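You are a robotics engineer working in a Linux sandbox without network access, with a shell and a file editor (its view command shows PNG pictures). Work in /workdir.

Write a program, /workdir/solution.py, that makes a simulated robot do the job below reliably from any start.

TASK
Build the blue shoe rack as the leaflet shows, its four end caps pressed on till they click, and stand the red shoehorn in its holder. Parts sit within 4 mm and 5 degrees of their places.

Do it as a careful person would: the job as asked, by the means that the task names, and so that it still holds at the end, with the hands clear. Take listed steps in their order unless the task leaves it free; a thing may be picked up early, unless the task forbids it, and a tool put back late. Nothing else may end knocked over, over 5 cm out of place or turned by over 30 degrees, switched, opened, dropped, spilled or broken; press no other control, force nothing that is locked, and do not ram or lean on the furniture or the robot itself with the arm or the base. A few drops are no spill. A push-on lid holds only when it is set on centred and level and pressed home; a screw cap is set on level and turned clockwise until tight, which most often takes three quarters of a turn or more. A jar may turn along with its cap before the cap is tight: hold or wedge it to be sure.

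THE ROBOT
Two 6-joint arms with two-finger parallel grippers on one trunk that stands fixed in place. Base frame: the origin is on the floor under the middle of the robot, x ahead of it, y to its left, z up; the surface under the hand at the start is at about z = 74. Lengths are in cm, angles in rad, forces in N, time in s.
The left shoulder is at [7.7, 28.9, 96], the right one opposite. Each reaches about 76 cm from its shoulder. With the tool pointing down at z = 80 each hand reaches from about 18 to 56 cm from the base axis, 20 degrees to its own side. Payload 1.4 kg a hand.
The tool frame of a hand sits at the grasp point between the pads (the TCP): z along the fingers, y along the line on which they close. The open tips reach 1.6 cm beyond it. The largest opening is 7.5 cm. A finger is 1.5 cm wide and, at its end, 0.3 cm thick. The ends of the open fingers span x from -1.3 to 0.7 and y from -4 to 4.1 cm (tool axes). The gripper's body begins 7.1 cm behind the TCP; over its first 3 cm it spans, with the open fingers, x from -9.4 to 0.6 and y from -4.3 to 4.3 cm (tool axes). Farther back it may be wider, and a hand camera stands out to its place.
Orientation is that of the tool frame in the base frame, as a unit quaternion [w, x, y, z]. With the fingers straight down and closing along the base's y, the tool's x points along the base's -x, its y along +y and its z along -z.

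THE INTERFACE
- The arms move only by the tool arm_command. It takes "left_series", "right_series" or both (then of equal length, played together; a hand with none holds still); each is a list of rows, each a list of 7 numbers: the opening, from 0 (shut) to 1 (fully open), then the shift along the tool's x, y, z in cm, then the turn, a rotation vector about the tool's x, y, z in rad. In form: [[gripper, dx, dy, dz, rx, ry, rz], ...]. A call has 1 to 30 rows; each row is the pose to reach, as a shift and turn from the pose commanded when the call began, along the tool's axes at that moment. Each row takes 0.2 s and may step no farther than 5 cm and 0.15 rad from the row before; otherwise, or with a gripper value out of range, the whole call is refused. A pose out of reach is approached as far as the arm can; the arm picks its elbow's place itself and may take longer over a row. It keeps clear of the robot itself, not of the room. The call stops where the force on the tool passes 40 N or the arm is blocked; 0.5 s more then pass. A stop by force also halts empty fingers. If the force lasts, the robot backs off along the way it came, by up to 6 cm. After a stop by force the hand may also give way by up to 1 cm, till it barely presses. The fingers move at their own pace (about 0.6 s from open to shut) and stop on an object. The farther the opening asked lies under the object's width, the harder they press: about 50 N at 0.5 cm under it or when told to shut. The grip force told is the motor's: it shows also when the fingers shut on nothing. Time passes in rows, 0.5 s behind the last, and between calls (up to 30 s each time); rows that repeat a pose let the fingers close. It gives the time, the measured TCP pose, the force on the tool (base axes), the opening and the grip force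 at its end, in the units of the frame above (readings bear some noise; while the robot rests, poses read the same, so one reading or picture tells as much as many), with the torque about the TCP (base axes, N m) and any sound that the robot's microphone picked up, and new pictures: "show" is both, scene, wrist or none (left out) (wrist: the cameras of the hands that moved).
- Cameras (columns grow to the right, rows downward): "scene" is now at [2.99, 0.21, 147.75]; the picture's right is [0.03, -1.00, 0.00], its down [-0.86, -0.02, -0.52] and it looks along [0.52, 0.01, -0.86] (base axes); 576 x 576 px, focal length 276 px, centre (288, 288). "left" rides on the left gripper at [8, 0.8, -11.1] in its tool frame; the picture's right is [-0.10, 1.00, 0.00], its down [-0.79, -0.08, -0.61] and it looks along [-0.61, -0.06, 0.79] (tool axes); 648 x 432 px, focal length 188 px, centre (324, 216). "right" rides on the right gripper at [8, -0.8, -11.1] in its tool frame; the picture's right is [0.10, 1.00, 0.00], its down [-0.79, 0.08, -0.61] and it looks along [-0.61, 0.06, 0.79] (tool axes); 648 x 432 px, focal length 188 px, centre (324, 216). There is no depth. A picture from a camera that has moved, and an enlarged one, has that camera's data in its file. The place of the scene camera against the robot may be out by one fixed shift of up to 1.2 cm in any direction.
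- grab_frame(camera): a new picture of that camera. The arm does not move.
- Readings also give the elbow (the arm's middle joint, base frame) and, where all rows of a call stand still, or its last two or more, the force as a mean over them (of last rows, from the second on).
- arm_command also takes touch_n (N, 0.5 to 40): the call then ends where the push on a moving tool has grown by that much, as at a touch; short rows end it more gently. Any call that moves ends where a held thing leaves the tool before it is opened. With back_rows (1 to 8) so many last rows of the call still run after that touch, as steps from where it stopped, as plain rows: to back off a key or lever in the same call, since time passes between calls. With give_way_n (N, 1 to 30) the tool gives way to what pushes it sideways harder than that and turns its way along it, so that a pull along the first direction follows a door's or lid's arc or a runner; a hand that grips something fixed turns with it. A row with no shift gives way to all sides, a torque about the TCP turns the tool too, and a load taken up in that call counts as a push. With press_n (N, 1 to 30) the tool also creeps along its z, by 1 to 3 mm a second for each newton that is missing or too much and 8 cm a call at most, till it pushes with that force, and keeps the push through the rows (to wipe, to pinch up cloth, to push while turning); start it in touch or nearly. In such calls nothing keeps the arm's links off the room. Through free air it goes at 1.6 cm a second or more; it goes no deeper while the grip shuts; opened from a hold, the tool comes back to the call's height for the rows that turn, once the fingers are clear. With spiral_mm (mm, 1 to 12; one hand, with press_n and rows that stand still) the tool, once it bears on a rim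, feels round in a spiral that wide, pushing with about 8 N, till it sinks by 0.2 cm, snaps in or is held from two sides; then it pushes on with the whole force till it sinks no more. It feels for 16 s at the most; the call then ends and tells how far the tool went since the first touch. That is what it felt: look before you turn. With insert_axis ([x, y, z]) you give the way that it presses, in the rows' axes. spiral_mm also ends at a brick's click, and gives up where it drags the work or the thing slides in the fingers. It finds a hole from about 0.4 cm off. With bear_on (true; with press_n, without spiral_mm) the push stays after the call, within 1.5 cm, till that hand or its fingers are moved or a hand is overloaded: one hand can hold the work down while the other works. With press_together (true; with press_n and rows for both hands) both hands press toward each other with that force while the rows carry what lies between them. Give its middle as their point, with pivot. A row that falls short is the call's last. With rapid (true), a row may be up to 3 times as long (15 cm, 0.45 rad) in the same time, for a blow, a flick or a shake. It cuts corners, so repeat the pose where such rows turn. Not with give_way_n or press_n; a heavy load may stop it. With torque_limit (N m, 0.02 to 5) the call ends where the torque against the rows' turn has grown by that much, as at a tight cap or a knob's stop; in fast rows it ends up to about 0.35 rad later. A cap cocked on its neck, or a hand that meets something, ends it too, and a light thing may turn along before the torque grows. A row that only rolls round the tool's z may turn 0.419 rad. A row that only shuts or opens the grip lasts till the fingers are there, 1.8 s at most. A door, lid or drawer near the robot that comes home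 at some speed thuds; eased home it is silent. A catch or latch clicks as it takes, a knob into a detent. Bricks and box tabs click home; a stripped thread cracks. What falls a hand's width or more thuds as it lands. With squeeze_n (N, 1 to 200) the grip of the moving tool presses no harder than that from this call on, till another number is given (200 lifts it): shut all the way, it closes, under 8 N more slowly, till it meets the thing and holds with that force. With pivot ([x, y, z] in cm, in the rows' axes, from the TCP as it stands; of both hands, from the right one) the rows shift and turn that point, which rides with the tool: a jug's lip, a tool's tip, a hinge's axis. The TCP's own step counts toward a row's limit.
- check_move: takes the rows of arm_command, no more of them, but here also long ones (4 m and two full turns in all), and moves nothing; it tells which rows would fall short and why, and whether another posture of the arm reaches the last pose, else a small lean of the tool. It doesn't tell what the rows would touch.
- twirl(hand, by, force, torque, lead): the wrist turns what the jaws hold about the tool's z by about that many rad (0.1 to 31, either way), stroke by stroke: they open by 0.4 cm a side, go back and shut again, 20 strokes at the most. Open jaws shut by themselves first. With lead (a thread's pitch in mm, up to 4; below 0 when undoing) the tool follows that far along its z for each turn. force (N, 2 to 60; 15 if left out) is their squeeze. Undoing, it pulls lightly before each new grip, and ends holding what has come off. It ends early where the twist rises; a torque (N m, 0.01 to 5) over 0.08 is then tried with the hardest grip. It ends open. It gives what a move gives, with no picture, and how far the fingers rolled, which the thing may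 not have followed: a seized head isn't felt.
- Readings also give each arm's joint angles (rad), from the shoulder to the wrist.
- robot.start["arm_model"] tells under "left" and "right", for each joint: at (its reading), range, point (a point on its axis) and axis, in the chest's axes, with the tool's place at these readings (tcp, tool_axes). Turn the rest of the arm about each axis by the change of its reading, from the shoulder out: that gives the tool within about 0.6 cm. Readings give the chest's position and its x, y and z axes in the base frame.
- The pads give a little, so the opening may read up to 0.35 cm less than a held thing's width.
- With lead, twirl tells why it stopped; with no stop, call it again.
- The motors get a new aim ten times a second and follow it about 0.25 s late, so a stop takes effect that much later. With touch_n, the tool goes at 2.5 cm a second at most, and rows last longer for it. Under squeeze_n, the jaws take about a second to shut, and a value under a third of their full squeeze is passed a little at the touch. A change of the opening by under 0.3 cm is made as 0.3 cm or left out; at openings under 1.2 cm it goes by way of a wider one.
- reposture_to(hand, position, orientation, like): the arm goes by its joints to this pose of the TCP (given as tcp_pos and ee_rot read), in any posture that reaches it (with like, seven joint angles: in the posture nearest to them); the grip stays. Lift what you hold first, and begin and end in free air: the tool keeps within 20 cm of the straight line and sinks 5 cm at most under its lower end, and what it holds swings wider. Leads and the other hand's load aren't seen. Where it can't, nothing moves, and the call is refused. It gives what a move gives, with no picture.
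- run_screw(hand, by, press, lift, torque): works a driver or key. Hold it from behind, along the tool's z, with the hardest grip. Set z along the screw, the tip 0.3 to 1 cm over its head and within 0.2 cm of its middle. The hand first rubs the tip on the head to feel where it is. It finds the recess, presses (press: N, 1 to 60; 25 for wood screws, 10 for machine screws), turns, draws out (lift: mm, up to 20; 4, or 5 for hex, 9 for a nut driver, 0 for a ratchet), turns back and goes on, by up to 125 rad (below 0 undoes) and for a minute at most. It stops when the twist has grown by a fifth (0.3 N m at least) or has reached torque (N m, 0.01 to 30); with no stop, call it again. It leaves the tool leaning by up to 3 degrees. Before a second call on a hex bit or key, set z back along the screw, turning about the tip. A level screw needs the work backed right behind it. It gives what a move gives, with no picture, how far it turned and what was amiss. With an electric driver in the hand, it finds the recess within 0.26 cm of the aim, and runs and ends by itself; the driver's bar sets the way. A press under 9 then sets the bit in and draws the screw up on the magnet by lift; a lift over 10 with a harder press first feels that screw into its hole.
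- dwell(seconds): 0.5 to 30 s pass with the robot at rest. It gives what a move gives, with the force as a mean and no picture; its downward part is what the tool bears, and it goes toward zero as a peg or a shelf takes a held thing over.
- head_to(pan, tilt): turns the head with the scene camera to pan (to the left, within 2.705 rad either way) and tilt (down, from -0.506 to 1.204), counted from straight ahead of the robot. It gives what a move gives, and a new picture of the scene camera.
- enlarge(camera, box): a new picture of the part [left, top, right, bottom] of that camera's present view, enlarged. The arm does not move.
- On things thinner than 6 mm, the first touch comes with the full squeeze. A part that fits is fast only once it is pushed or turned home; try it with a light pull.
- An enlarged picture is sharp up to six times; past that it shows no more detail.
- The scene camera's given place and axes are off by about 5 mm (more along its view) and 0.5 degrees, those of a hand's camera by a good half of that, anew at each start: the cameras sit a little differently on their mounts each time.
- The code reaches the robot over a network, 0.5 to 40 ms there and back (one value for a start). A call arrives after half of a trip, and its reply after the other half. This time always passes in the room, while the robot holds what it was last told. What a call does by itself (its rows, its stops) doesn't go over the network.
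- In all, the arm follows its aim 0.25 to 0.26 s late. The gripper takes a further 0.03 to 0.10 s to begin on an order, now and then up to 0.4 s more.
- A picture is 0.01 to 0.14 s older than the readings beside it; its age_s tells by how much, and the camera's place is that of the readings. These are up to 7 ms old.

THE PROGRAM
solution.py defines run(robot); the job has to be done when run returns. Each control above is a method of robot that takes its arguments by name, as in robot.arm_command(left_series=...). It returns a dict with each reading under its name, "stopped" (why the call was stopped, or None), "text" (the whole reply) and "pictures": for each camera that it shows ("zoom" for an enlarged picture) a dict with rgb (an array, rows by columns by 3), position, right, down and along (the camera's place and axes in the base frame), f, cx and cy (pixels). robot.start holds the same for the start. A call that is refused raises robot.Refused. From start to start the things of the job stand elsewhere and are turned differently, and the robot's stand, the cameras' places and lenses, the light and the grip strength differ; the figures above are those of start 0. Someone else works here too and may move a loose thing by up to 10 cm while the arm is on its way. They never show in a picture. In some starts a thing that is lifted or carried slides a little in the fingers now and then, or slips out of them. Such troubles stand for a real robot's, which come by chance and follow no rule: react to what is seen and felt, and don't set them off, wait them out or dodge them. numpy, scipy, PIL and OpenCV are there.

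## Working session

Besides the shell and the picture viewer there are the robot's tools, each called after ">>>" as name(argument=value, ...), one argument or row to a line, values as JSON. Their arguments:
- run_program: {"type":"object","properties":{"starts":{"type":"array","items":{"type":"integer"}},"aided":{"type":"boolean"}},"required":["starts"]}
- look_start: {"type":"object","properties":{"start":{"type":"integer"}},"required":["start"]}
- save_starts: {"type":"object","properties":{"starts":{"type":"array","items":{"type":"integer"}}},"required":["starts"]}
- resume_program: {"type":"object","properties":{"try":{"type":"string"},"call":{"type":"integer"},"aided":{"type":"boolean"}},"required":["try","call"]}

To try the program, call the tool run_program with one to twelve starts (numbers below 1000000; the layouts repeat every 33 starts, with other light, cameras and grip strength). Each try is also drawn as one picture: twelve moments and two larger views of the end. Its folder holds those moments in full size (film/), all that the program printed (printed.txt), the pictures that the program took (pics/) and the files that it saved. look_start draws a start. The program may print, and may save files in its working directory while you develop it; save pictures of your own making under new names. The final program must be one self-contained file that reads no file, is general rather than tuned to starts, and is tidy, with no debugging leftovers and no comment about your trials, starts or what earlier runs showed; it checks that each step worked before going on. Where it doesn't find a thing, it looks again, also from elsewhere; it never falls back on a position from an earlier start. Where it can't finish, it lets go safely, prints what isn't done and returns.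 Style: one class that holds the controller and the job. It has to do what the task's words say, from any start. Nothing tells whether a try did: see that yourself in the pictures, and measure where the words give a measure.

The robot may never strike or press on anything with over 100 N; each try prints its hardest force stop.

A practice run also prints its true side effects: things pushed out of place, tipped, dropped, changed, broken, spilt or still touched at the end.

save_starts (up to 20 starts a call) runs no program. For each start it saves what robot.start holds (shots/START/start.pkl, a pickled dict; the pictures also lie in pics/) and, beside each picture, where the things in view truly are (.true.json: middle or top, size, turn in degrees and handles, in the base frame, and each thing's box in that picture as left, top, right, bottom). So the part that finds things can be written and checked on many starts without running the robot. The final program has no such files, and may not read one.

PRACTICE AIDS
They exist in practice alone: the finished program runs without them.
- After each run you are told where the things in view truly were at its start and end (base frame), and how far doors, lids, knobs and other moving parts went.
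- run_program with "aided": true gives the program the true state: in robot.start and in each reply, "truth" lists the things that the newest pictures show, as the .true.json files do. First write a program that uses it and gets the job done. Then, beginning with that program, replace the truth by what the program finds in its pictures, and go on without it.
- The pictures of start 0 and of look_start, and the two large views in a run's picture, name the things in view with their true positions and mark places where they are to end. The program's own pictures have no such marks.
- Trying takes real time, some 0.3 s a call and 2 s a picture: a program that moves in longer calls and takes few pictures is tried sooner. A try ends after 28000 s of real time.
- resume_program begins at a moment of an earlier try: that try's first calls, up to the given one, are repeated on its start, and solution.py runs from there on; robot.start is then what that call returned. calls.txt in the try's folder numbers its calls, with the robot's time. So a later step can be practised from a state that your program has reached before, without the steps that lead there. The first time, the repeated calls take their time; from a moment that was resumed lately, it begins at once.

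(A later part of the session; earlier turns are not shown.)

```bash
cd /workdir && ls && wc -l src/*.py dev/*.py && cat dev/build.sh && cat src/f_job.py
```

```text
__pycache__
all.py
dev
old
pics
runs
shots
solution.py
src
start0
   117 src/a_geom.py
   160 src/b_shapes.py
   346 src/c_fit.py
   157 src/d_kin.py
    69 src/e_find.py
   176 src/e_plan.py
   616 src/f_job.py
    43 dev/base.py
   141 dev/debug.py
    59 dev/dims.py
    47 dev/dims2.py
    51 dev/e_post.py
    28 dev/e_rep.py
     7 dev/ed.py
    37 dev/exp.py
    20 dev/f1.py
    29 dev/kin_fit.py
     7 dev/load.py
    12 dev/mont.py
     6 dev/o.py
    22 dev/p1.py
    18 dev/rect.py
    16 dev/t1.py
    43 dev/t10.py
    21 dev/t2.py
    15 dev/t3.py
    24 dev/t4.py
    17 dev/t5.py
    24 dev/t6.py
    27 dev/t7.py
    25 dev/t8.py
    20 dev/t9.py
    16 dev/vis.py
    26 dev/x1.py
    18 dev/x1p.py
    11 dev/x1q.py
  2471 total
#!/bin/bash
cd /workdir; cat src/[a-f]_*.py > solution.py
if [ "$1" = dev ]; then cat dev/debug.py >> solution.py; shift; for l in "$@"; do echo "$l" >> solution.py; done; fi
python3 -m py_compile solution.py && wc -l solution.py


# ---------------------------------------------------------------- the job

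TRIES = 3
Plan = namedtuple("Plan", "cost arm part grip goal")


class Setback(Exception):
    """A step went wrong, and may be tried again after a new look at the table."""


def camera_pose(picture):
    axes = np.stack([picture[name] for name in ("right", "down", "along")], 1)
    return pose(picture["position"], Rotation.from_matrix(axes).as_matrix())


def obstacle(T, low, high):
    return Body(T, Shape("grey", [(low, high)], solids=[corners(low, high)]))


class ShoeRack:
    """Controls the robot and does the job."""
    MATCH = 0.58
    NUDGED = (0.25, 0.25, 0, 0, 0, 0.015)
    ROUGH = (1.0, 1.0, 0, 0, 0, 0.06)
    SLID = np.array([0.2, 0.02, 0.2, 0.004, 0.03, 0.004])
    WORK, WORK_RANGE = np.array([38.0, -5.0, -0.87]), np.array([5.0, 8.0, 0.4])

    def __init__(self, robot):
        self.robot, self.belief, self.reply = robot, Belief(), robot.start
        self.left, self.right = self.arms = [Arm(side, robot.start["arm_model"][side]) for side in ("left", "right")]
        self.head, self.lenses = self.belief.add(Body(np.eye(4)), (0.7, 0.7, 0.9, 0.009, 0.009, 0.009)), {}
        for arm in self.arms:
            self.belief.add(arm, Arm.SPREAD)
            self.belief.add(arm.camera, (0.25, 0.25, 0.25, 0.005, 0.005, 0.005))
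            arm.take_readings(robot.start, self.belief)
            arm.aim = arm.read
            arm.camera.T = inv(arm.read) @ camera_pose(robot.start["pictures"][arm.side])
            self.lenses[arm.side] = View(robot.start["pictures"][arm.side], arm.camera)
        self.scenery = [obstacle(np.eye(4), (-20, -48, 0), (16.5, 48, 90))]
        self.things, self.steps = [], leaflet_steps()
        self.seats = list(itertools.chain(*self.steps.values()))
        self.foot = self.tray = self.stand = None

    # ------------------------------------------------------------ moving

    def command(self, arm, reads, **options):
        """Sends the tool through poses, given as its readings should show them."""
        rows = np.c_[np.full(len(reads), arm.opening / arm.WIDEST), gap(arm.aim, np.array(reads))]
        self.reply = self.robot.arm_command(**{arm.side + "_series": rows.tolist()}, **options)
        arm.take_readings(self.reply, self.belief)
        arm.aim = arm.read if self.reply["stopped"] else reads[-1]
        return not self.reply["stopped"]

    def follow(self, arm, poses, trust=1.0):
        """Sends the tool through true poses. Later moves make up for a share, trust, of what it ends up trailing by."""
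        reads = [arm.aim]
        for read in arm.read_pose(np.array([*poses, poses[-1], poses[-1]])):
            reads += between(reads[-1], read, 4.0, 0.12)
        arrived = all(self.command(arm, reads[k:k + 24]) for k in range(1, len(reads), 24))
        arm.allow_for_trailing(trust)
        return arrived

    def move(self, arm, T, pace=1.5, trust=1.0):
        """Moves the tool straight to a pose, by pace cm a row."""
        return self.follow(arm, between(arm.true_pose(arm.aim), T, pace, 0.06), trust)

    def settle(self, arm, T, within, points=((0, 0, 0),)):
        """Brings the tool to a pose exactly, so that some points of its frame miss their places by less than within.

        Friction makes each joint trail its command. It trails by about the same amount each time it arrives from
        the same side, so the tool comes from above with every joint, as it does when it goes on downward.
        """
        q, above = arm.inverse(np.array([T, raised(T, 1.3)]))[0]
        extra = np.sign(above - q + 0.003) * np.maximum(arm.PLAY - np.abs(above - q), 0)
        dip = (apply(T, points) - apply(arm.forward(q + extra), points))[:, 2].max()
        above = above + (above - q) * max(dip, 0) / 1.3
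        back = above + extra - q
        if size(gap(arm.T, T)[:3]) > 3:
            self.move(arm, raised(T, 1.0))
        for _ in range(5):
            self.follow(arm, arm.forward([above, *(q + share * back for share in (1, 1, 0.7, 0.45, 0.25, 0.1, 0))]), 0)
            miss = size((apply(arm.T, points) - apply(T, points)) * [1, 1, 0.3]).max()
            arm.allow_for_trailing(np.interp(miss, (0.12, 0.35), (0.4, 0.9)))
            if miss < within:
                break

    def travel(self, arm, q):
        """Takes the arm round all obstacles to the joint angles q, with the other arm parked."""
        other = self.arms[arm is self.left]
        if size((other.joints() - other.park) * other.STRIDE) > 6 and q is not arm.park:
            self.travel(other, other.park)
        route = self.room(arm, [arm.held]).path(arm, arm.joints(), q, arm.hand_balls())
        if route is None:
            raise Setback("no free way for the %s arm" % arm.side)
        joints = []
        for a, b in chain(list(route)):
            count = int(max(size((b - a) * arm.STRIDE) / 2.6, np.abs(b - a).sum() / 0.085)) + 3
            share = np.arange(1, count + 1) / count
            joints += [a + s * (b - a) for s in share - 0.06 * np.sin(2 * np.pi * share)]
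        if not self.follow(arm, arm.forward(joints)):
            raise Setback("the %s arm was stopped on its way" % arm.side)

    def go(self, arm, T):
        self.travel(arm, arm.inverse(T)[0])

    def park(self):
        for arm in self.arms:
            if size((arm.joints() - arm.park) * arm.STRIDE) > 6:
                self.travel(arm, arm.park)

    def set_fingers(self, arm, opening):
        arm.opening = opening
        self.command(arm, [arm.aim] * 5)

    def room(self, arm, without=(), imagined=()):
        """What the arm has to keep clear of while the other one is parked."""
        other = self.arms[arm is self.left]
        balls = other.balls(other.park)
        bodies = [body for body in self.things if body not in without]
        return Room(bodies + self.scenery + list(imagined), balls[balls[:, 3] > 1])

    # ------------------------------------------------------------ looking

    def view(self, arm=None, around=None, border=0.0):
        """A picture from an arm's camera, or else the head's, enlarged round some points if they are given."""
        name = arm.side if arm else "scene"
        lens = self.lenses[name]
        if around is None:
            picture = self.robot.grab_frame(camera=name)["pictures"][name]
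        else:
            pixels, depth = lens.project(np.reshape(around, (-1, 3)))
            half = ((np.ptp(pixels, axis=0) / 2 + border * lens.f / max(depth.min(), 3)) / lens.size).max()
            half = np.ceil(np.clip(half, 1 / 12, 1 / 2) * 72) / 72 * lens.size
            centre = np.clip((pixels.min(0) + pixels.max(0)) / 2, half, lens.size - half).round()
            picture = self.robot.enlarge(camera=name, box=np.r_[centre - half, centre + half].round().tolist())["pictures"]["zoom"]
        balls = np.vstack([each.balls(each.joints()) for each in self.arms if each is not arm])
        return View(picture, lens.camera, self.things + ([arm, *arm.fingers] if arm else []), balls)

    def observe(self, views, targets, landmarks=()):
        """Fits the targets and landmarks to the views, and keeps the result if every target matches."""
        fit = Fit(self.belief, views, list(dict.fromkeys([*targets, *landmarks]))).solve(*targets)
        matched = min(fit.share(target) for target in targets) > self.MATCH
        fit.accept() if matched else fit.undo()
        return matched

    def add(self, shape, T=np.eye(4), parent=None, kind=None, spread=(0,) * 6):
        self.things.append(self.belief.add(Body(T, shape, parent, kind), spread))
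        return self.things[-1]

    def riders(self, body):
        return [thing for thing in self.things if body in thing.lineage()]

    def find(self, body, view, arm=None):
        """Searches a view of the table for a body that lies on it, and fits it in an enlarged picture."""
        family = self.riders(body)
        chart = Chart(view, [thing for thing in self.things if thing not in family] + self.scenery[2:3])
        yaws = [0.0] if body.shape is CAP else degrees(0, 175, 5)
        for score, T in chart.places(body.shape, np.eye(4), yaws, 3):
            if score < 0.25:
                break
            body.put(T)
            zoom, shares = self.view(arm, body.hull(), 5), []
            targets = [thing for thing in family if thing.kind is not RAILS]
            guesses = [T] if body.shape in (CAP, TRAY) else [T, T @ turned(2, np.pi)]
            for guess in guesses:
                body.put(guess)
                self.belief.doubt(body, self.ROUGH, afresh=True)
                fit = Fit(self.belief, [zoom], targets).search().refine()
                shares.append(fit.share())
                fit.undo()
            body.put(guesses[np.argmax(shares)])
            self.belief.doubt(body, self.ROUGH, afresh=True)
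            if self.observe([zoom], [body], targets):
                return True
        return False

    def overlook(self, arm, point, side=0.0):
        """Takes an arm's camera to where it looks down on a point of the table, and gives its view."""
        heading = np.arctan2(*(point[:2] - arm.base[:2])[::-1]) + side
        tools = np.array([tool((*(point[:2] - back * np.array([np.cos(yaw), np.sin(yaw)])), TABLE + 25), yaw, tilt)
                          for yaw in heading + np.radians([0, -20, 20]) for back in (12, 6, 18, 26) for tilt in (0, 0.3)])
        self.go(arm, tools[self.room(arm).strain(arm, tools, arm.opening).argmin()])
        return self.view(arm)

    def loose(self, kind):
        return [thing for thing in self.things if thing.kind is kind and thing not in self.seated(kind)]

    def seated(self, *kinds):
        return [seat.part for seat in self.seats if seat.part and seat.kind in kinds]

    def discover(self, kind, count, view, arm=None):
        """Adds parts of a kind that lie in view, until so many are known."""
        while sum(thing.kind is kind for thing in self.things) < count:
            if not self.find(self.add(kind.shape, kind=kind), view, arm):
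                self.things.pop()
                break

    def survey(self):
        """Raises the arms out of the head's view, finds the things, and learns how the hands' cameras sit."""
        picture = self.robot.head_to(pan=0.0, tilt=0.95)["pictures"]["scene"]
        self.head.T, self.lenses["scene"] = camera_pose(picture), View(picture, self.head)
        for arm in self.arms:
            self.move(arm, raised(arm.T, max(0, TABLE + 30 - arm.T[2, 3])), 3)
        self.park()
        for arm in self.arms:
            self.observe([self.view(arm, np.vstack([finger.hull()[:4] for finger in arm.fingers]), 2)], arm.fingers)
        view = self.view()
        self.foot = self.add(FOOT, kind=BASES)
        self.need(self.find(self.foot, view), "the foot is not to be seen")
        self.tray = self.add(TRAY)
        for y in TRAY_SLOTS:
            self.add(RAIL, pose((0, y, 2.0)) @ LYING, self.tray, RAILS, (0.02, 0.03, 0.05, 0.002, 0.002, 0))
        self.need(self.find(self.tray, view), "the rails are not to be seen")
        self.stand = self.add(STAND)
        self.add(HORN, flat(STAND_SLOTS[0], 0, STAND_FLOOR, -np.pi / 2), self.stand, HORNS, (0.05, 0.05, 0.03, 0.03, 0.05, 0.02))
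        for x in STAND_SLOTS[1:]:
            self.add(POST, pose((x, 0, STAND_FLOOR)), self.stand, POSTS, (0.04, 0.04, 0.02, 0.004, 0.004, 0))
        self.need(self.find(self.stand, view), "the posts are not to be seen")
        chart = Chart(view, self.things)
        edge, half = chart.leaflet()
        self.scenery += [obstacle(chart.wall(self.stand.hull()[:, 1].min())[1], (-60, -30, 0), (60, 0.5, 100)),
                         obstacle(edge, (0, -half, 0), (20, half, 35)),
                         obstacle(flat(45, self.tray.hull()[:, 1].max() + 6, TABLE), (-30, 0, 0), (50, 40, 18))]
        self.discover(FRAMES, 2, view)
        self.discover(CAPS, 4, view)
        for arm, holder in zip(self.arms, (self.tray, self.stand)):
            for target in (self.foot, holder):
                self.observe([self.overlook(arm, target.middle())], [target], [self.foot, holder, *self.loose(FRAMES)])

    def review(self):
        """Parks the arms, checks that the things on the table are where they were, and finds those that are not."""
        self.park()
        view, moved = self.view(), []
        for body in [thing for thing in self.things if thing.parent is None]:
            self.belief.doubt(body, self.NUDGED)
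            if view.in_sight(body) and not self.observe([self.view(None, body.hull(), 4)], [body]):
                moved.append(body)
        self.things = [thing for thing in self.things if thing not in moved or thing.kind in (None, BASES)]
        for body in moved:
            if body in self.things:
                self.need(self.find(body, view), "the foot, the rails or the posts are no longer to be seen")
        self.discover(FRAMES, 2, view)
        self.discover(CAPS, 4, view)

    def look_for(self, kind):
        """Searches for a missing frame or cap with the hands' cameras, from one side after another."""
        count = len(self.seated(kind)) + 1
        for point in ((55, -28), (58, -5), (50, 15), (35, -35), (32, 20), (68, -35), (68, 5)):
            if not self.loose(kind):
                arm = self.arms[point[1] < 0]
                self.discover(kind, count, self.overlook(arm, np.array(point, float)), arm)

    @staticmethod
    def need(condition, otherwise):
        if not condition:
            raise Setback(otherwise)

    # ------------------------------------------------------------ planning

    def plans(self, part, goals, imagined=(), without=()):
        """For each goal pose, the cheapest way for one arm to take the part there with one grip."""
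        kind, best = part.kind, [Plan(np.inf, None, part, None, goal) for goal in goals]
        for arm in self.arms:
            room = self.room(arm, [part, *without], imagined)
            costs, tools = room.stances(arm, kind, part.world(), kind.opening)
< truncated lines 321-380 >
...topped at the %s" % kind.name)
        self.observe([self.view(arm)], targets[:1], targets)
        if size(gap(arm.T, part.world() @ plan.grip)[:3]) > 0.22:
            self.settle(arm, part.world() @ plan.grip, 0.15)
        self.set_fingers(arm, 0)
        self.need(abs(arm.width - kind.width) < 0.6, "the fingers missed the %s" % kind.name)
        arm.held = part
        self.belief.attach(part, arm)
        miss = gap(np.eye(4), part.T @ plan.grip)
        part.T = step(miss * [1, 0, 1, 0, 1, 0]) @ inv(plan.grip)
        self.belief.doubt(part, (0.03, 0.05, 0.03, 0.015, 0.01, 0.015), arm.T)
        self.need(self.move(arm, raised(arm.T, kind.rise)), "the %s could not be lifted" % kind.name)

    def let_go(self, arm, parent):
        part, arm.held = arm.held, None
        self.set_fingers(arm, part.kind.slack)
        self.belief.attach(part, parent)
        self.move(arm, arm.T @ BACK_OFF)

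    def check_hold(self, arm):
        part = arm.held
        if arm.width < part.kind.width - 0.5:
            arm.held = None
            self.things.remove(part)
            raise Setback("the %s slipped out of the fingers" % part.kind.name)

    def best_turn(self, arm, goal):
        """The goal pose of the held part, turned so that the arm reaches it best."""
        part = arm.held
        goals = goal @ part.kind.turns
        costs = self.room(arm, [part]).station(arm, part.kind, goals @ inv(part.T), part.kind.slack)
        return goals[costs.argmin()]

    def set_down(self, arm, goal):
        """Lays the held part on the table at a pose."""
        part, goal = arm.held, self.best_turn(arm, goal)
        self.go(arm, raised(goal, part.kind.rise) @ inv(part.T))
        self.check_hold(arm)
        self.belief.doubt(part, self.SLID, arm.T)
        self.observe([self.view(arm)], [part])
        self.move(arm, raised(goal, 1.2) @ inv(part.T))
        self.move(arm, raised(goal, 0.05) @ inv(part.T), 0.5, trust=0)
        self.let_go(arm, None)
        part.put(goal)
        self.belief.doubt(part, (0.5, 0.5, 0, 0, 0, 0.03), afresh=True)
        self.need(self.observe([self.view(arm)], [part]), "the %s did not come to lie as meant" % part.kind.name)

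    def shift(self, plan):
        """Moves a part to another place on the table."""
        self.pick(plan)
        self.belief.doubt(plan.part, (0.1, 0.1, 0.1, 0.05, 0.03, 0.02), plan.arm.T)
        self.observe([self.view(plan.arm)], [plan.part])
        self.set_down(plan.arm, plan.goal)

    def put_away(self, arm):
        """Lays the held part on any free spot that the arm reaches with its present grip."""
        part = arm.held
        spots = np.array(self.free_spots(part, (), 200))[:, None] @ part.kind.turns[None, ::3]
        costs = self.room(arm, [part]).station(arm, part.kind, spots @ inv(part.T), part.kind.slack)
        self.need(np.isfinite(costs).any(), "there is no room to lay the %s down" % part.kind.name)
        self.set_down(arm, spots.reshape(-1, 4, 4)[costs.argmin()])

    # ------------------------------------------------------------ fitting parts to the rack

    def place_of(self, seat):
        """The pose of a seat in the room, moved along with the parts that bear it."""
        T = self.foot.T @ seat.T
        bearers = [each for each in self.seats if each.kind is seat.bearer and each.part]
        if not bearers:
            return T
        meant, actual = apply(raised(T, seat.kind.depth), seat.kind.joints), []
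        for point in meant:
            bearer = min(bearers, key=lambda each: size((self.foot.T @ each.T)[:2, 3] - point[:2]))
            actual.append(apply(bearer.part.world() @ inv(self.foot.T @ bearer.T), point))
        (ax, ay, _), (bx, by, _) = meant[-1] - meant[0], actual[-1] - actual[0]
        yaw = np.arctan2(ax * by - ay * bx, ax * bx + ay * by)
        return pose(T[:3, 3] + np.mean(actual - meant, 0), spin(2, yaw) @ T[:3, :3])

    def watch(self, arm, part):
        """Fits a part at its seat, and the rack, to pictures from both hands and the head."""
        joints = apply(part.world(), part.kind.joints)
        views = [self.view(arm), self.view(self.arms[arm is self.left], joints, 12)]
        views += [self.view(None, joint, 6) for joint in joints]
        if part.kind is not RAILS:
            views += [self.view(arm, joint, 3.5) for joint in joints]
        return self.observe(views, [self.foot, part], self.seated(POSTS, FRAMES))

    def jolt(self, share):
        """Allows for the rack having been pushed or shaken."""
        self.belief.doubt(self.foot, share * np.array(self.NUDGED))
        for post in self.seated(POSTS):
            self.belief.doubt(post, share * np.array([0.01, 0.01, 0, 0.008, 0.008, 0]), post.world())
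        for frame in self.seated(FRAMES):
            self.belief.doubt(frame, share * np.array([0.12, 0.12, 0, 0, 0, 0.008]))

    @staticmethod
    def miss(part, T, upward=1.0):
        """How far the points at which a part meets the rack are from where the pose T has them, at the most."""
        here, there = apply(part.world(), part.kind.joints), apply(T, part.kind.joints)
        return min(size((here - ends) * [1, 1, upward]).max() for ends in (there, there[::-1]))

    def line_up(self, arm, over):
        """Brings the held part, by sight, to hover exactly at the mouth of its seat. over gives its pose at a height."""
        part, kind = arm.held, arm.held.kind
        self.check_hold(arm)
        for _ in range(5):
            self.belief.doubt(part, 0.1 * self.SLID, arm.T)
            if not self.watch(arm, part):
                self.belief.doubt(part, 4 * self.SLID, arm.T)
                self.jolt(4)
                self.need(self.watch(arm, part), "the %s and its seat are not to be seen" % kind.name)
            hover = over(kind.depth + 0.35)
            miss = self.miss(part, hover, 0.3)
            if miss > kind.play:
                self.settle(arm, hover @ inv(part.T), kind.play, apply(part.T, kind.joints))
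            if miss < 0.25:
                break

    def lower(self, arm, over):
        """Lowers the held part toward its seat until it meets something, and tells how deep it got."""
        part, kind = arm.held, arm.held.kind
        for depth in np.minimum((0.15 + kind.shove, 0.7 + kind.shove, 2.2, 3.2, np.inf), kind.depth):
            self.move(arm, over(kind.depth - depth) @ inv(part.T), 0.25, trust=0)
            reached = over(kind.depth)[2, 3] - part.world()[2, 3]
            if depth == kind.depth or depth - reached > kind.shove * (1 + 0.3 * depth):
                return reached

    def insert(self, arm, seat):
        """Sets the held part lightly on its seat, again and again until it sinks in."""
        part, kind = arm.held, arm.held.kind
        upright = self.place_of(seat)
        offset = inv(upright) @ self.best_turn(arm, upright @ kind.release)

        def over(height):
            return raised(self.place_of(seat) @ offset, height)

        self.go(arm, over(kind.rise) @ inv(part.T))
        for doubt in [1] + [0.5] * 19:
            self.jolt(doubt)
            self.belief.doubt(part, doubt * self.SLID, arm.T)
            self.line_up(arm, over)
            if self.lower(arm, over) > kind.caught:
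                return
            self.move(arm, over(kind.depth + 1.2) @ inv(part.T), 0.8, trust=0)
            self.settle(arm, over(kind.depth + 0.5) @ inv(part.T), 0.3)
        raise Setback("the %s would not go into its seat" % kind.name)

    def press(self, arm, force):
        """Presses straight down, harder and harder, and tells whether something clicked before the force was reached.

        The arm bends aside under the load, so each push is aimed against what it has strayed so far.
        """
        start, against = arm.T, np.zeros(6)
        for depth in np.arange(0.4, 4.5, 0.4):
            self.follow(arm, [raised(start @ step(against), -depth)], trust=0)
            clicked, level = "click" in self.reply["text"].lower(), raised(start, arm.T[2, 3] - start[2, 3])
            if clicked or arm.force[2] > force or self.reply["stopped"]:
                break
            against = (against - 0.7 * gap(level, arm.T)) * (depth + 0.8) / (depth + 0.4)
        self.follow(arm, between(raised(start @ step(against), -depth), raised(level, 0.2), 0.6, 0.06), trust=0)
        return clicked

    def fetch(self, kind, goal):
        """Picks up a loose part of a kind with a grip that suits the goal, by way of the table if need be."""
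        if kind in (FRAMES, CAPS):
            self.look_for(kind)
        parts = [part for part in self.loose(kind) if self.miss(part, goal) < 3] or self.loose(kind)
        self.need(parts, "no %s is to be seen" % kind.name)
        plan = min((self.plans(part, [goal])[0] for part in parts), key=lambda plan: plan.cost)
        if plan.cost > 9 and kind in (FRAMES, CAPS):
            cost, detour = min((self.stopover(part, [goal]) for part in parts), key=lambda way: way[0])
            if cost < plan.cost + 4 and np.isfinite(cost):
                self.shift(detour)
                plan = self.plans(detour.part, [goal])[0]
        self.need(np.isfinite(plan.cost), "no %s can be brought to its seat" % kind.name)
        self.pick(plan)
        return plan.arm

    def fit_part(self, seat):
        """Takes a loose part to a seat of the rack, and checks that it sits there."""
        kind = seat.kind
        arm = next((arm for arm in self.arms if arm.held), None) or self.fetch(kind, self.place_of(seat) @ kind.release)
        part = arm.held
        self.insert(arm, seat)
        if kind is CAPS:
            self.press(arm, 33)
        self.let_go(arm, self.foot)
        part.put(self.place_of(seat), self.foot)
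        self.belief.doubt(part, (0.1, 0.1, 0.2, 0.01, 0.01, 0.01), afresh=True)
        self.jolt(1)
        self.need(self.watch(arm, part) and self.miss(part, self.place_of(seat)) < 0.35, "the %s does not sit" % kind.name)
        seat.part = part

    # ------------------------------------------------------------ the steps

    def awkwardness(self, x, y, yaw):
        """How hard it is for the arms to reach every seat of a foot that lies there."""
        return np.square(np.stack([x - self.WORK[0], y - self.WORK[1], wrap(yaw - self.WORK[2])], -1) / self.WORK_RANGE).sum(-1)

    def skeleton(self, T, *kinds):
        """The foot with its parts of some kinds, as they would stand if it lay at the pose T."""
        return [Body(T, FOOT)] + [Body(place, kind.shape) for kind in kinds for place in self.places_for(kind, T)]

    def places_for(self, kind, T):
        return [T @ seat.T for seat in self.seats if seat.kind is kind]

    def place_foot(self):
        """Brings the foot within reach of both arms, and clears that place of small parts first."""
        for _ in range(8):
            if self.awkwardness(*self.foot.T[:2, 3], yaw_of(self.foot.T)) < 3:
                return
            x, y, yaw = (grid.ravel() for grid in np.meshgrid(np.arange(33, 47), np.arange(-16, 8), degrees(-85, -15, 7)))
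            goals, small = flat(x, y, TABLE, yaw), self.loose(FRAMES) + self.loose(CAPS)
            points, radii = apply(goals, FOOT.balls[:, :3]), FOOT.balls[:, 3]
            fixed = Room([body for body in self.things if body not in [self.foot, *small]] + self.scenery)
            space = (fixed.distance(points) - radii).min(1)
            inside = [np.maximum(np.abs(apply(inv(goals), part.hull())[..., :2]) - [14.8, 11.2], 0) for part in small]
            in_way = np.array([np.minimum(size(out).min(1), (Room([part]).distance(points) - radii).min(1)) < 2
                               for part, out in zip(small, inside)]).reshape(-1, len(goals))
            ranks = self.awkwardness(x, y, yaw)
            ranks = np.where((space > 1.5) & (ranks < 2.6), ranks + 2.5 * in_way.sum(0) + np.maximum(4 - space, 0), np.inf)
            self.need(np.isfinite(ranks.min()), "there is no room for the foot")
            goal = goals[ranks.argmin()]
            blockers = [part for part, blocks in zip(small, in_way[:, ranks.argmin()]) if blocks]
            if blockers:
                plan = self.stopover(blockers[0], self.places_for(blockers[0].kind, goal), self.skeleton(goal, POSTS))[1]
                self.need(plan, "the %s is in the way of the foot" % blockers[0].kind.name)
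            else:
                plan = self.plans(self.foot, [goal])[0]
                self.need(np.isfinite(plan.cost), "the foot cannot be brought within reach")
            self.shift(plan)
        raise Setback("the foot does not stay within reach")

    def attempt(self, action, *arguments):
        """Tries an action until it works, with a new look at the table after each setback."""
        for left in reversed(range(TRIES)):
            try:
                return action(*arguments)
            except Setback as setback:
                print("Setback:", setback)
                if not left:
                    raise
                self.review()

    def make_way(self):
        """Moves frames and caps that the growing rack would put out of reach."""
        for part in self.loose(FRAMES) + self.loose(CAPS):
            rack = self.skeleton(self.foot.T, POSTS, *[FRAMES] * (part.kind is CAPS))
            if self.handiness(part, rack, self.loose(POSTS)) > max(self.handiness(part) + 2, 6):
                plan = self.stopover(part, self.places_for(part.kind, self.foot.T), rack)[1]
                if plan:
                    self.shift(plan)

    def build(self):
        if not self.foot:
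            self.survey()
        if not self.seated(RAILS):
            self.attempt(self.place_foot)
        for seats in self.steps.values():
            kind, untouched = seats[0].kind, not any(seat.part for seat in seats)
            if kind is POSTS and untouched:
                self.attempt(self.make_way)
            if kind in (FRAMES, CAPS) and untouched:
                self.attempt(self.review)
            base = self.arms[kind is not RAILS].base
            for seat in sorted(seats, key=lambda seat: -size(self.place_of(seat)[:3, 3] - base)):
                if not seat.part:
                    self.attempt(self.fit_part, seat)
        self.park()

    def give_up(self, reason):
        """Lets go safely, takes the hands clear, and tells what is not done."""
        missing = [name for name, seats in self.steps.items() if not all(seat.part for seat in seats)]
        print("Not finished: %s. Not done: %s." % (reason, ", ".join(missing)))
        for arm in self.arms:
            with contextlib.suppress(Setback, self.robot.Refused):
                if arm.held:
                    self.put_away(arm)
        with contextlib.suppress(Setback, self.robot.Refused):
            self.park()

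    def work(self):
        try:
            self.build()
        except (Setback, self.robot.Refused) as trouble:
            self.give_up(trouble)


def run(robot):
    ShoeRack(robot).work()
```

```bash
cd /workdir && sed -n 312,385p src/f_job.py
```

```text
        return [root] if part.kind is RAILS and root is self.tray else [part, root]

    def pick(self, plan):
        """Takes hold of a part, steered by the hand's camera, and lifts it."""
        arm, part, kind = plan.arm, plan.part, plan.part.kind
        arm.opening = kind.opening
        self.go(arm, part.world() @ plan.grip @ BACK_OFF)
        self.belief.doubt(part.lineage()[-1], self.NUDGED)
        targets = self.landmarks(part)
        for _ in range(3):
            self.need(self.observe([self.view(arm)], targets[:1], targets), "the %s is not where it was" % kind.name)
            miss = size(gap(arm.T, part.world() @ plan.grip @ BACK_OFF)[:3])
            self.settle(arm, part.world() @ plan.grip @ BACK_OFF, 0.2)
            if miss < 1:
                break
        self.need(self.move(arm, raised(part.world() @ plan.grip, 0.15)), "the hand was stopped at the %s" % kind.name)
        self.observe([self.view(arm)], targets[:1], targets)
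        if size(gap(arm.T, part.world() @ plan.grip)[:3]) > 0.22:
            self.settle(arm, part.world() @ plan.grip, 0.15)
        self.set_fingers(arm, 0)
        self.need(abs(arm.width - kind.width) < 0.6, "the fingers missed the %s" % kind.name)
        arm.held = part
        self.belief.attach(part, arm)
        miss = gap(np.eye(4), part.T @ plan.grip)
        part.T = step(miss * [1, 0, 1, 0, 1, 0]) @ inv(plan.grip)
        self.belief.doubt(part, (0.03, 0.05, 0.03, 0.015, 0.01, 0.015), arm.T)
        self.need(self.move(arm, raised(arm.T, kind.rise)), "the %s could not be lifted" % kind.name)

    def let_go(self, arm, parent):
        part, arm.held = arm.held, None
        self.set_fingers(arm, part.kind.slack)
        self.belief.attach(part, parent)
        self.move(arm, arm.T @ BACK_OFF)

    def check_hold(self, arm):
        part = arm.held
        if arm.width < part.kind.width - 0.5:
            arm.held = None
            self.things.remove(part)
            raise Setback("the %s slipped out of the fingers" % part.kind.name)

    def best_turn(self, arm, goal):
        """The goal pose of the held part, turned so that the arm reaches it best."""
        part = arm.held
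        goals = goal @ part.kind.turns
        costs = self.room(arm, [part]).station(arm, part.kind, goals @ inv(part.T), part.kind.slack)
        return goals[costs.argmin()]

    def set_down(self, arm, goal):
        """Lays the held part on the table at a pose."""
        part, goal = arm.held, self.best_turn(arm, goal)
        self.go(arm, raised(goal, part.kind.rise) @ inv(part.T))
        self.check_hold(arm)
        self.belief.doubt(part, self.SLID, arm.T)
        self.observe([self.view(arm)], [part])
        self.move(arm, raised(goal, 1.2) @ inv(part.T))
        self.move(arm, raised(goal, 0.05) @ inv(part.T), 0.5, trust=0)
        self.let_go(arm, None)
        part.put(goal)
        self.belief.doubt(part, (0.5, 0.5, 0, 0, 0, 0.03), afresh=True)
        self.need(self.observe([self.view(arm)], [part]), "the %s did not come to lie as meant" % part.kind.name)

    def shift(self, plan):
        """Moves a part to another place on the table."""
        self.pick(plan)
        self.belief.doubt(plan.part, (0.1, 0.1, 0.1, 0.05, 0.03, 0.02), plan.arm.T)
        self.observe([self.view(plan.arm)], [plan.part])
        self.set_down(plan.arm, plan.goal)

    def put_away(self, arm):
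        """Lays the held part on any free spot that the arm reaches with its present grip."""
        part = arm.held
        spots = np.array(self.free_spots(part, (), 200))[:, None] @ part.kind.turns[None, ::3]
        costs = self.room(arm, [part]).station(arm, part.kind, spots @ inv(part.T), part.kind.slack)
```

```bash
cd /workdir && cat src/e_plan.py src/e_find.py
```

```text
# ---------------------------------------------------------------- grips and paths

def grip(place, heading, tilt, depth, lean=0.0):
    """The tool's pose in the frame of a part whose place lies depth in front of the tool's centre point."""
    return pose(place) @ turned(1, lean) @ tool((0, 0, 0), heading, tilt) @ pose((0, 0, -depth))


class Kind:
    """A kind of part and how it is handled.

    width    what the fingers close on; they come with the given opening
    depth    how far it is lowered from the mouth of its seat
    grips    tool poses in its frame, each with a cost
    turns    the poses in which it looks the same
    rests    how it can lie on the table
    joints   the points at which it meets the rack
    play     how exactly it has to be lined up
    shove    how far the arm may push on against it at the mouth
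    caught   how deep it has to be in to be let go
    release  its pose, from its seat, when the fingers open
    """

    def __init__(self, name, shape, width, opening, depth, grips, turns=np.eye(4)[None], rests=np.eye(4)[None],
                 joints=((0, 0, 0),), play=0.12, shove=0.5, caught=0.7, release=np.eye(4)):
        self.name, self.shape, self.width, self.opening, self.depth = name, shape, width, opening, depth
        self.grips, self.costs = (np.array(column) for column in zip(*grips))
        self.turns, self.rests, self.joints, self.rise, self.slack = turns, rests, joints, depth + 2, width + 1
        self.play, self.shove, self.caught, self.release = play, shove, caught, release


ACROSS, LYING, SPINS = (-np.pi / 2, np.pi / 2), turned(1, np.pi / 2), turned(2, degrees(0, 345, 15))
BASES = Kind("foot", FOOT, 2.59, 4.6, 4.5,
             [(grip((x, y, 2.0), heading, tilt, 0.5), abs(y) / 8) for x in (-SPAN, SPAN) for y in (-7.8, 0, 7.8)
              for heading in ACROSS for tilt in degrees(0, 40, 20)])
RAILS = Kind("rail", RAIL, 1.3, 2.7, NOTCH_DEPTH,
             [(grip((0, 0, z), 0, tilt, 0.6), abs(z) / 3) for z in (-3, 0, 3) for tilt in degrees(50, 130, 10)],
             np.concatenate([SPINS, turned(0, np.pi) @ SPINS]), raised(LYING, RAIL_RADIUS)[None],
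             joints=[(0, 0, -RAIL_HALF), (0, 0, RAIL_HALF)])
POSTS = Kind("post", POST, 1.5, 3.3, FOOT_TOP - FLOOR,
             [(grip((0, 0, z), 0, np.radians(tilt), 0.3), 4 * (z > SHOULDER))
              for z, tilt in ((17.1, 15), (17.1, 30), (13.6, 28), (13.2, 36), (12.4, 44), (11.5, 51), (11, 58))], SPINS,
             raised(LYING, 0.78)[None], play=0.07, shove=0.27, caught=1.1)
FRAMES = Kind("side frame", FRAME, 2.59, 4.2, POST_LENGTH - SHOULDER,
              [(grip((0, y, 1.42), heading, tilt, 0.8 + 1.7 * abs(lean), lean), (y / 6) ** 2 + (6 + 8 * abs(lean)) * (lean != 0))
               for y in (-7.8, -4, 0, 4, 7.8) for heading in ACROSS for tilt in degrees(-20, 50, 10)
               for lean in np.radians([-25, -15, 0, 15, 25])], joints=[(0, -PITCH, 0), (0, PITCH, 0)], caught=1.4)
CAPS = Kind("end cap", CAP, 2.0, 3.8, POST_LENGTH - SHOULDER - FRAME_TOP,
            [(grip((0, 0, 1.15), 0, tilt, 0.95), 0) for tilt in np.radians([0, 10, 20, 30, 38, 44, 50])], SPINS)
HORNS = Kind("shoehorn", HORN, 0.7, 2.6, FOOT_TOP - FLOOR - 1,
             [(grip((0.1, 0, 13.9), heading, tilt, 0.9), 0) for heading in ACROSS for tilt in degrees(-30, 40, 10)],
             play=0.09, shove=0.27, release=pose((0, 0, 1)) @ turned(1, 0.07))



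class Seat:
    """The place T, in the foot's frame, of a part of a kind. It rests on parts of the kind bearer, or on the foot."""

    def __init__(self, kind, T, bearer=None):
        self.kind, self.T, self.bearer, self.part = kind, T, bearer, None


def leaflet_steps():
    shelf = FLOOR + SHOULDER
    lower, upper = (top - NOTCH_DEPTH + RAIL_RADIUS for top in (FOOT_TOP, shelf + FRAME_TOP))
    return {"lower rails": [Seat(RAILS, pose((0, y, lower)) @ LYING) for y in NOTCHES],
            "posts": [Seat(POSTS, pose((x, y, FLOOR))) for x, y in HOLES],
            "side frames": [Seat(FRAMES, flat(x, 0, shelf, np.pi * (x < 0)), POSTS) for x in (-SPAN, SPAN)],
            "end caps": [Seat(CAPS, pose((x, y, shelf + FRAME_TOP)), POSTS) for x, y in HOLES],
            "upper rails": [Seat(RAILS, pose((0, y, upper)) @ LYING, FRAMES) for y in NOTCHES],
            "shoehorn": [Seat(HORNS, pose((*SLOT, FLOOR)))]}


BACK_OFF = pose((0, 0, -5.0))


class Room:
    """What an arm has to keep clear of: the table, the blocks of some bodies, and some balls."""
    FAR = 8.0
    rng = np.random.default_rng(0)

    def __init__(self, bodies, balls=()):
        self.blocks = [(body.world() @ pose(block.mean(0)), (block[1] - block[0]) / 2)
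                       for body in bodies for block in body.shape.blocks]
        self.blocks += [(pose(ball[:3]), np.full(3, 0.9 * ball[3])) for ball in balls]

    def distance(self, points):
        """How far points are from the nearest block, up to FAR."""
        cloud = points.reshape(-1, 3).T.astype(np.float32, order="C")
        best = np.full(cloud.shape[1], self.FAR ** 2, np.float32)
        low, high = cloud.min(1, initial=1e3) - self.FAR, cloud.max(1, initial=-1e3) + self.FAR
        for T, half in self.blocks:
            extent = np.abs(T[:3, :3]) @ half
            if (T[:3, 3] + extent > low).all() and (T[:3, 3] - extent < high).all():
                back = inv(T).astype(np.float32)
                outside = np.abs(back[:3, :3] @ cloud + back[:3, 3:]) - half.astype(np.float32)[:, None]
                best = np.minimum(best, np.square(np.maximum(outside, 0)).sum(0))
        return np.sqrt(best).reshape(points.shape[:-1])

    def gap_to(self, centres, radii):
        """The least gap between each set of balls and the table or a block."""
        return (np.minimum(self.distance(centres), centres[..., 2] - TABLE) - radii).min(-1)

    def clearance(self, arm, q, hand):
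        """The least gap round the arm, with the balls hand in its tool's frame, for each set of joint angles."""
        return np.minimum(self.gap_to(*arm.body_balls(q)) - 0.5, self.gap_to(apply(arm.forward(q), hand[:, :3]), hand[:, 3]))

    def strain(self, arm, tools, opening):
        """A cost for each tool pose that grows near the joints' limits and near things, and is infinite at them."""
        costs = np.full(tools.shape[:-2], np.inf)
        near = (tools[..., 2, 2] < -0.3) & (arm.inverse(tools)[1] > -0.25)
        margin = arm.inverse(arm.read_pose(tools[near]))[1]
        near[near] = margin > 0.04
        fingers = arm.finger_balls(opening)
        slack = np.stack([(margin[margin > 0.04] - 0.04) / 0.3,
                          (self.gap_to(apply(tools[near], fingers[:, :3]), fingers[:, 3]) - 0.08) / 0.5,
                          (self.gap_to(*arm.body_balls(arm.inverse(tools[near])[0])) - 0.5) / 2.5])
        costs[near] = np.where(slack.min(0) > 0, 3 * np.square(1 - slack.clip(0, 1)).sum(0), np.inf)
        return costs

    def station(self, arm, kind, tools, opening):
        """The cost of taking or leaving a part with each tool pose: open fingers back off, shut ones rise."""
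        costs = self.strain(arm, tools, opening)
        for legs, width in ((tools @ BACK_OFF, opening), (raised(tools, kind.rise), kind.width), (tools, kind.width),
                            (tools @ pose(BACK_OFF[:3, 3] / 2), opening), (raised(tools, kind.rise / 2), kind.width)):
            alive = np.isfinite(costs)
            costs[alive] = np.maximum(costs[alive], self.strain(arm, legs[alive], width))
        return costs + 3 * (1 + tools[..., 2, 2]) + 6 * tools[..., 2, 1] ** 2

    def stances(self, arm, kind, T, opening, wanted=slice(None)):
        """For each wanted grip on a part at T, the least cost over the part's turns and the tool's pose for it."""
        tools = T @ kind.turns[:, None] @ kind.grips
        costs = np.full(tools.shape[:2], np.inf)
        costs[:, wanted] = self.station(arm, kind, tools[:, wanted], opening)
        return costs.min(0), tools[costs.argmin(0), np.arange(len(kind.grips))]

    def path(self, arm, start, goal, hand):
        """Joint angles between which straight moves lead from start to goal clear of everything, or None."""
        ends = np.array([start, goal])
        gaps = self.clearance(arm, ends, hand)

        def free(q):
            needed = (gaps - 0.2 + 0.12 * size((q[:, None] - ends) * arm.STRIDE)).min(1)
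            return self.clearance(arm, q, hand) > np.minimum(needed, 2.2)

        def open_between(a, b):
            if (a, b) not in known:
                known[a, b] = known[b, a] = free(np.linspace(nodes[a], nodes[b], int(lengths[a, b] / 1.5))).all()
            return known[a, b]

        nodes, known = ends, {}
        trials = raised(arm.forward(ends)[:, None], np.array([3.0, 7, 12, 18, 25])).reshape(-1, 4, 4)
        for spread in (5, 9, 14, 20, 25):
            along = arm.forward(start + self.rng.uniform(-0.3, 1.3, (40, 1)).clip(0, 1) * (goal - start))
            along = along @ step(self.rng.normal(0, spread / 60, (40, 6)) * [0, 0, 0, 1, 1, 1])
            along = shifted(along, spread * self.rng.uniform((-1.5, -1, 0), (0.5, 1, 2), (40, 3)))
            q, margin = arm.inverse(np.concatenate([trials, along]))
            nodes, trials = np.vstack([nodes, q[(margin > 0.15) & free(q)]]), trials[:0]
            lengths = size((nodes[:, None] - nodes) * arm.STRIDE) + 8
            for _ in range(80):
                for pair, passable in known.items():
                    lengths[pair] *= passable
                route = route_to(1, csgraph.dijkstra(csr_matrix(lengths), indices=0, return_predecessors=True)[1])
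                if route[0] != 0:
                    break
                if all(open_between(*pair) for pair in chain(route)):
                    return nodes[route]
        return None


def route_to(node, predecessors):
    route = [node]
    while predecessors[route[0]] >= 0:
        route.insert(0, predecessors[route[0]])
    return route


# ---------------------------------------------------------------- finding things on the table

class Chart:
    """A picture laid out on the table's plane: rows go along x, columns along y."""
    CELL = 0.4
    GRID = np.stack(np.meshgrid(np.arange(16, 92, CELL), np.arange(-70, 66, CELL), indexing="ij"), -1)

    def __init__(self, view, known):
        self.view = view
        self.covered = view.silhouette(known, 0.25)

    def laid_out(self, image, height):
        """The image's values at a height over the table, and where they are free to be seen."""
        pixels, depth = self.view.project(np.dstack([self.GRID, np.full(self.GRID.shape[:2], TABLE + height)]))
        free = self.view.shows(pixels) & (depth > 2) & (View.sample(self.covered.astype(np.float32), pixels) < 0.5)
        return View.sample(image, pixels), free

    def stencil(self, shape, T):
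        """Weights that favour the shape's colour on its footprint and the lack of it a little way off."""
        half = int((size(apply(T, shape.hull)[:, :2]).max() + 3) / self.CELL)
        inside = np.zeros((2 * half + 1,) * 2, np.uint8)
        for block in shape.blocks:
            cells = apply(T, corners(*block))[:, 1::-1] / self.CELL + half
            cv2.fillConvexPoly(inside, cv2.convexHull(np.rint(16 * cells).astype(np.int32)), 1, shift=4)
        away = ndimage.distance_transform_edt(1 - inside) * self.CELL
        around = (away > 1.2) & (away < 2.4)
        return (inside / inside.sum() - around / around.sum()).astype(np.float32)

    def places(self, shape, rest, yaws, count):
        """The likeliest poses, with their scores, of a shape that lies on the table in the pose rest."""
        tint, free = self.laid_out(self.view.colour(shape.colour), apply(rest, shape.middle)[2])
        tint = np.where(free, np.clip(1.5 * tint - 0.3, 0, 1), 0.15).astype(np.float32)
        scores = np.stack([cv2.filter2D(tint, -1, self.stencil(shape, turned(2, yaw) @ rest)) for yaw in yaws])
        best, found = scores.max(0), []
        for _ in range(count):
            cell = np.unravel_index(best.argmax(), best.shape)
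            found.append((best[cell], flat(*self.GRID[cell], TABLE, yaws[scores[:, cell[0], cell[1]].argmax()]) @ rest))
            best[size(self.GRID - self.GRID[cell]) < max(2.0, 0.25 * shape.radius)] = -1
        return found

    def wall(self, start):
        """The dark line in which the table meets a wall to the right of y = start, as a pose on that line."""
        light, free = self.laid_out(self.view.colour("grey"), 0)
        rows = np.flatnonzero(np.abs(self.GRID[:, 0, 0] - 55) < 28)
        xs, ys = self.GRID[rows, 0, 0] - 45, self.GRID[0, :, 1]
        dip = np.minimum(np.roll(light, 6, 1), np.roll(light, -6, 1)) - ndimage.uniform_filter(light, 3)
        dip = np.where(ndimage.minimum_filter(free, 5), np.tanh(dip / 0.5), 0)
        lines = [(y, yaw) for y in ys[ys < start] for yaw in degrees(-15, 15, 0.5)]
        cells = np.rint((np.array([y + xs * np.tan(yaw) for y, yaw in lines]) - ys[0]) / self.CELL).astype(int)
        scores = dip[rows, cells.clip(0, len(ys) - 1)].mean(1)
        y, yaw = lines[scores.argmax()]
        return scores.max(), flat(45, y, TABLE, yaw)

    def leaflet(self):
        """The middle of the near edge of the largest white sheet, as a pose, and half the length of that edge."""
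        light, free = self.laid_out(self.view.colour("grey"), 0)
        ahead = np.abs(self.GRID[..., 1]) < 40
        excess = light - np.median(light[free & ahead & (self.GRID[..., 0] > 45)])
        white = ahead & (excess > 0.55 * np.percentile(excess[free & ahead], 97))
        patches = ndimage.label(ndimage.binary_closing(ndimage.binary_opening(white, np.ones((2, 5))), np.ones((5, 13))))[0]
        sheet = patches == np.bincount(patches[patches > 0], minlength=1).argmax()
        columns = np.flatnonzero(sheet.any(0))
        xs, ys = self.GRID[sheet.argmax(0)[columns], columns].T
        slope = np.median((xs[20:] - xs[:-20]) / (ys[20:] - ys[:-20]))
        x = np.percentile(xs - slope * ys, 30)
        first, last = ys[np.abs(xs - slope * ys - x) < 3][[0, -1]]
        return flat(x + slope * (first + last) / 2, (first + last) / 2, TABLE, -np.arctan(slope)), (last - first) / 2
```

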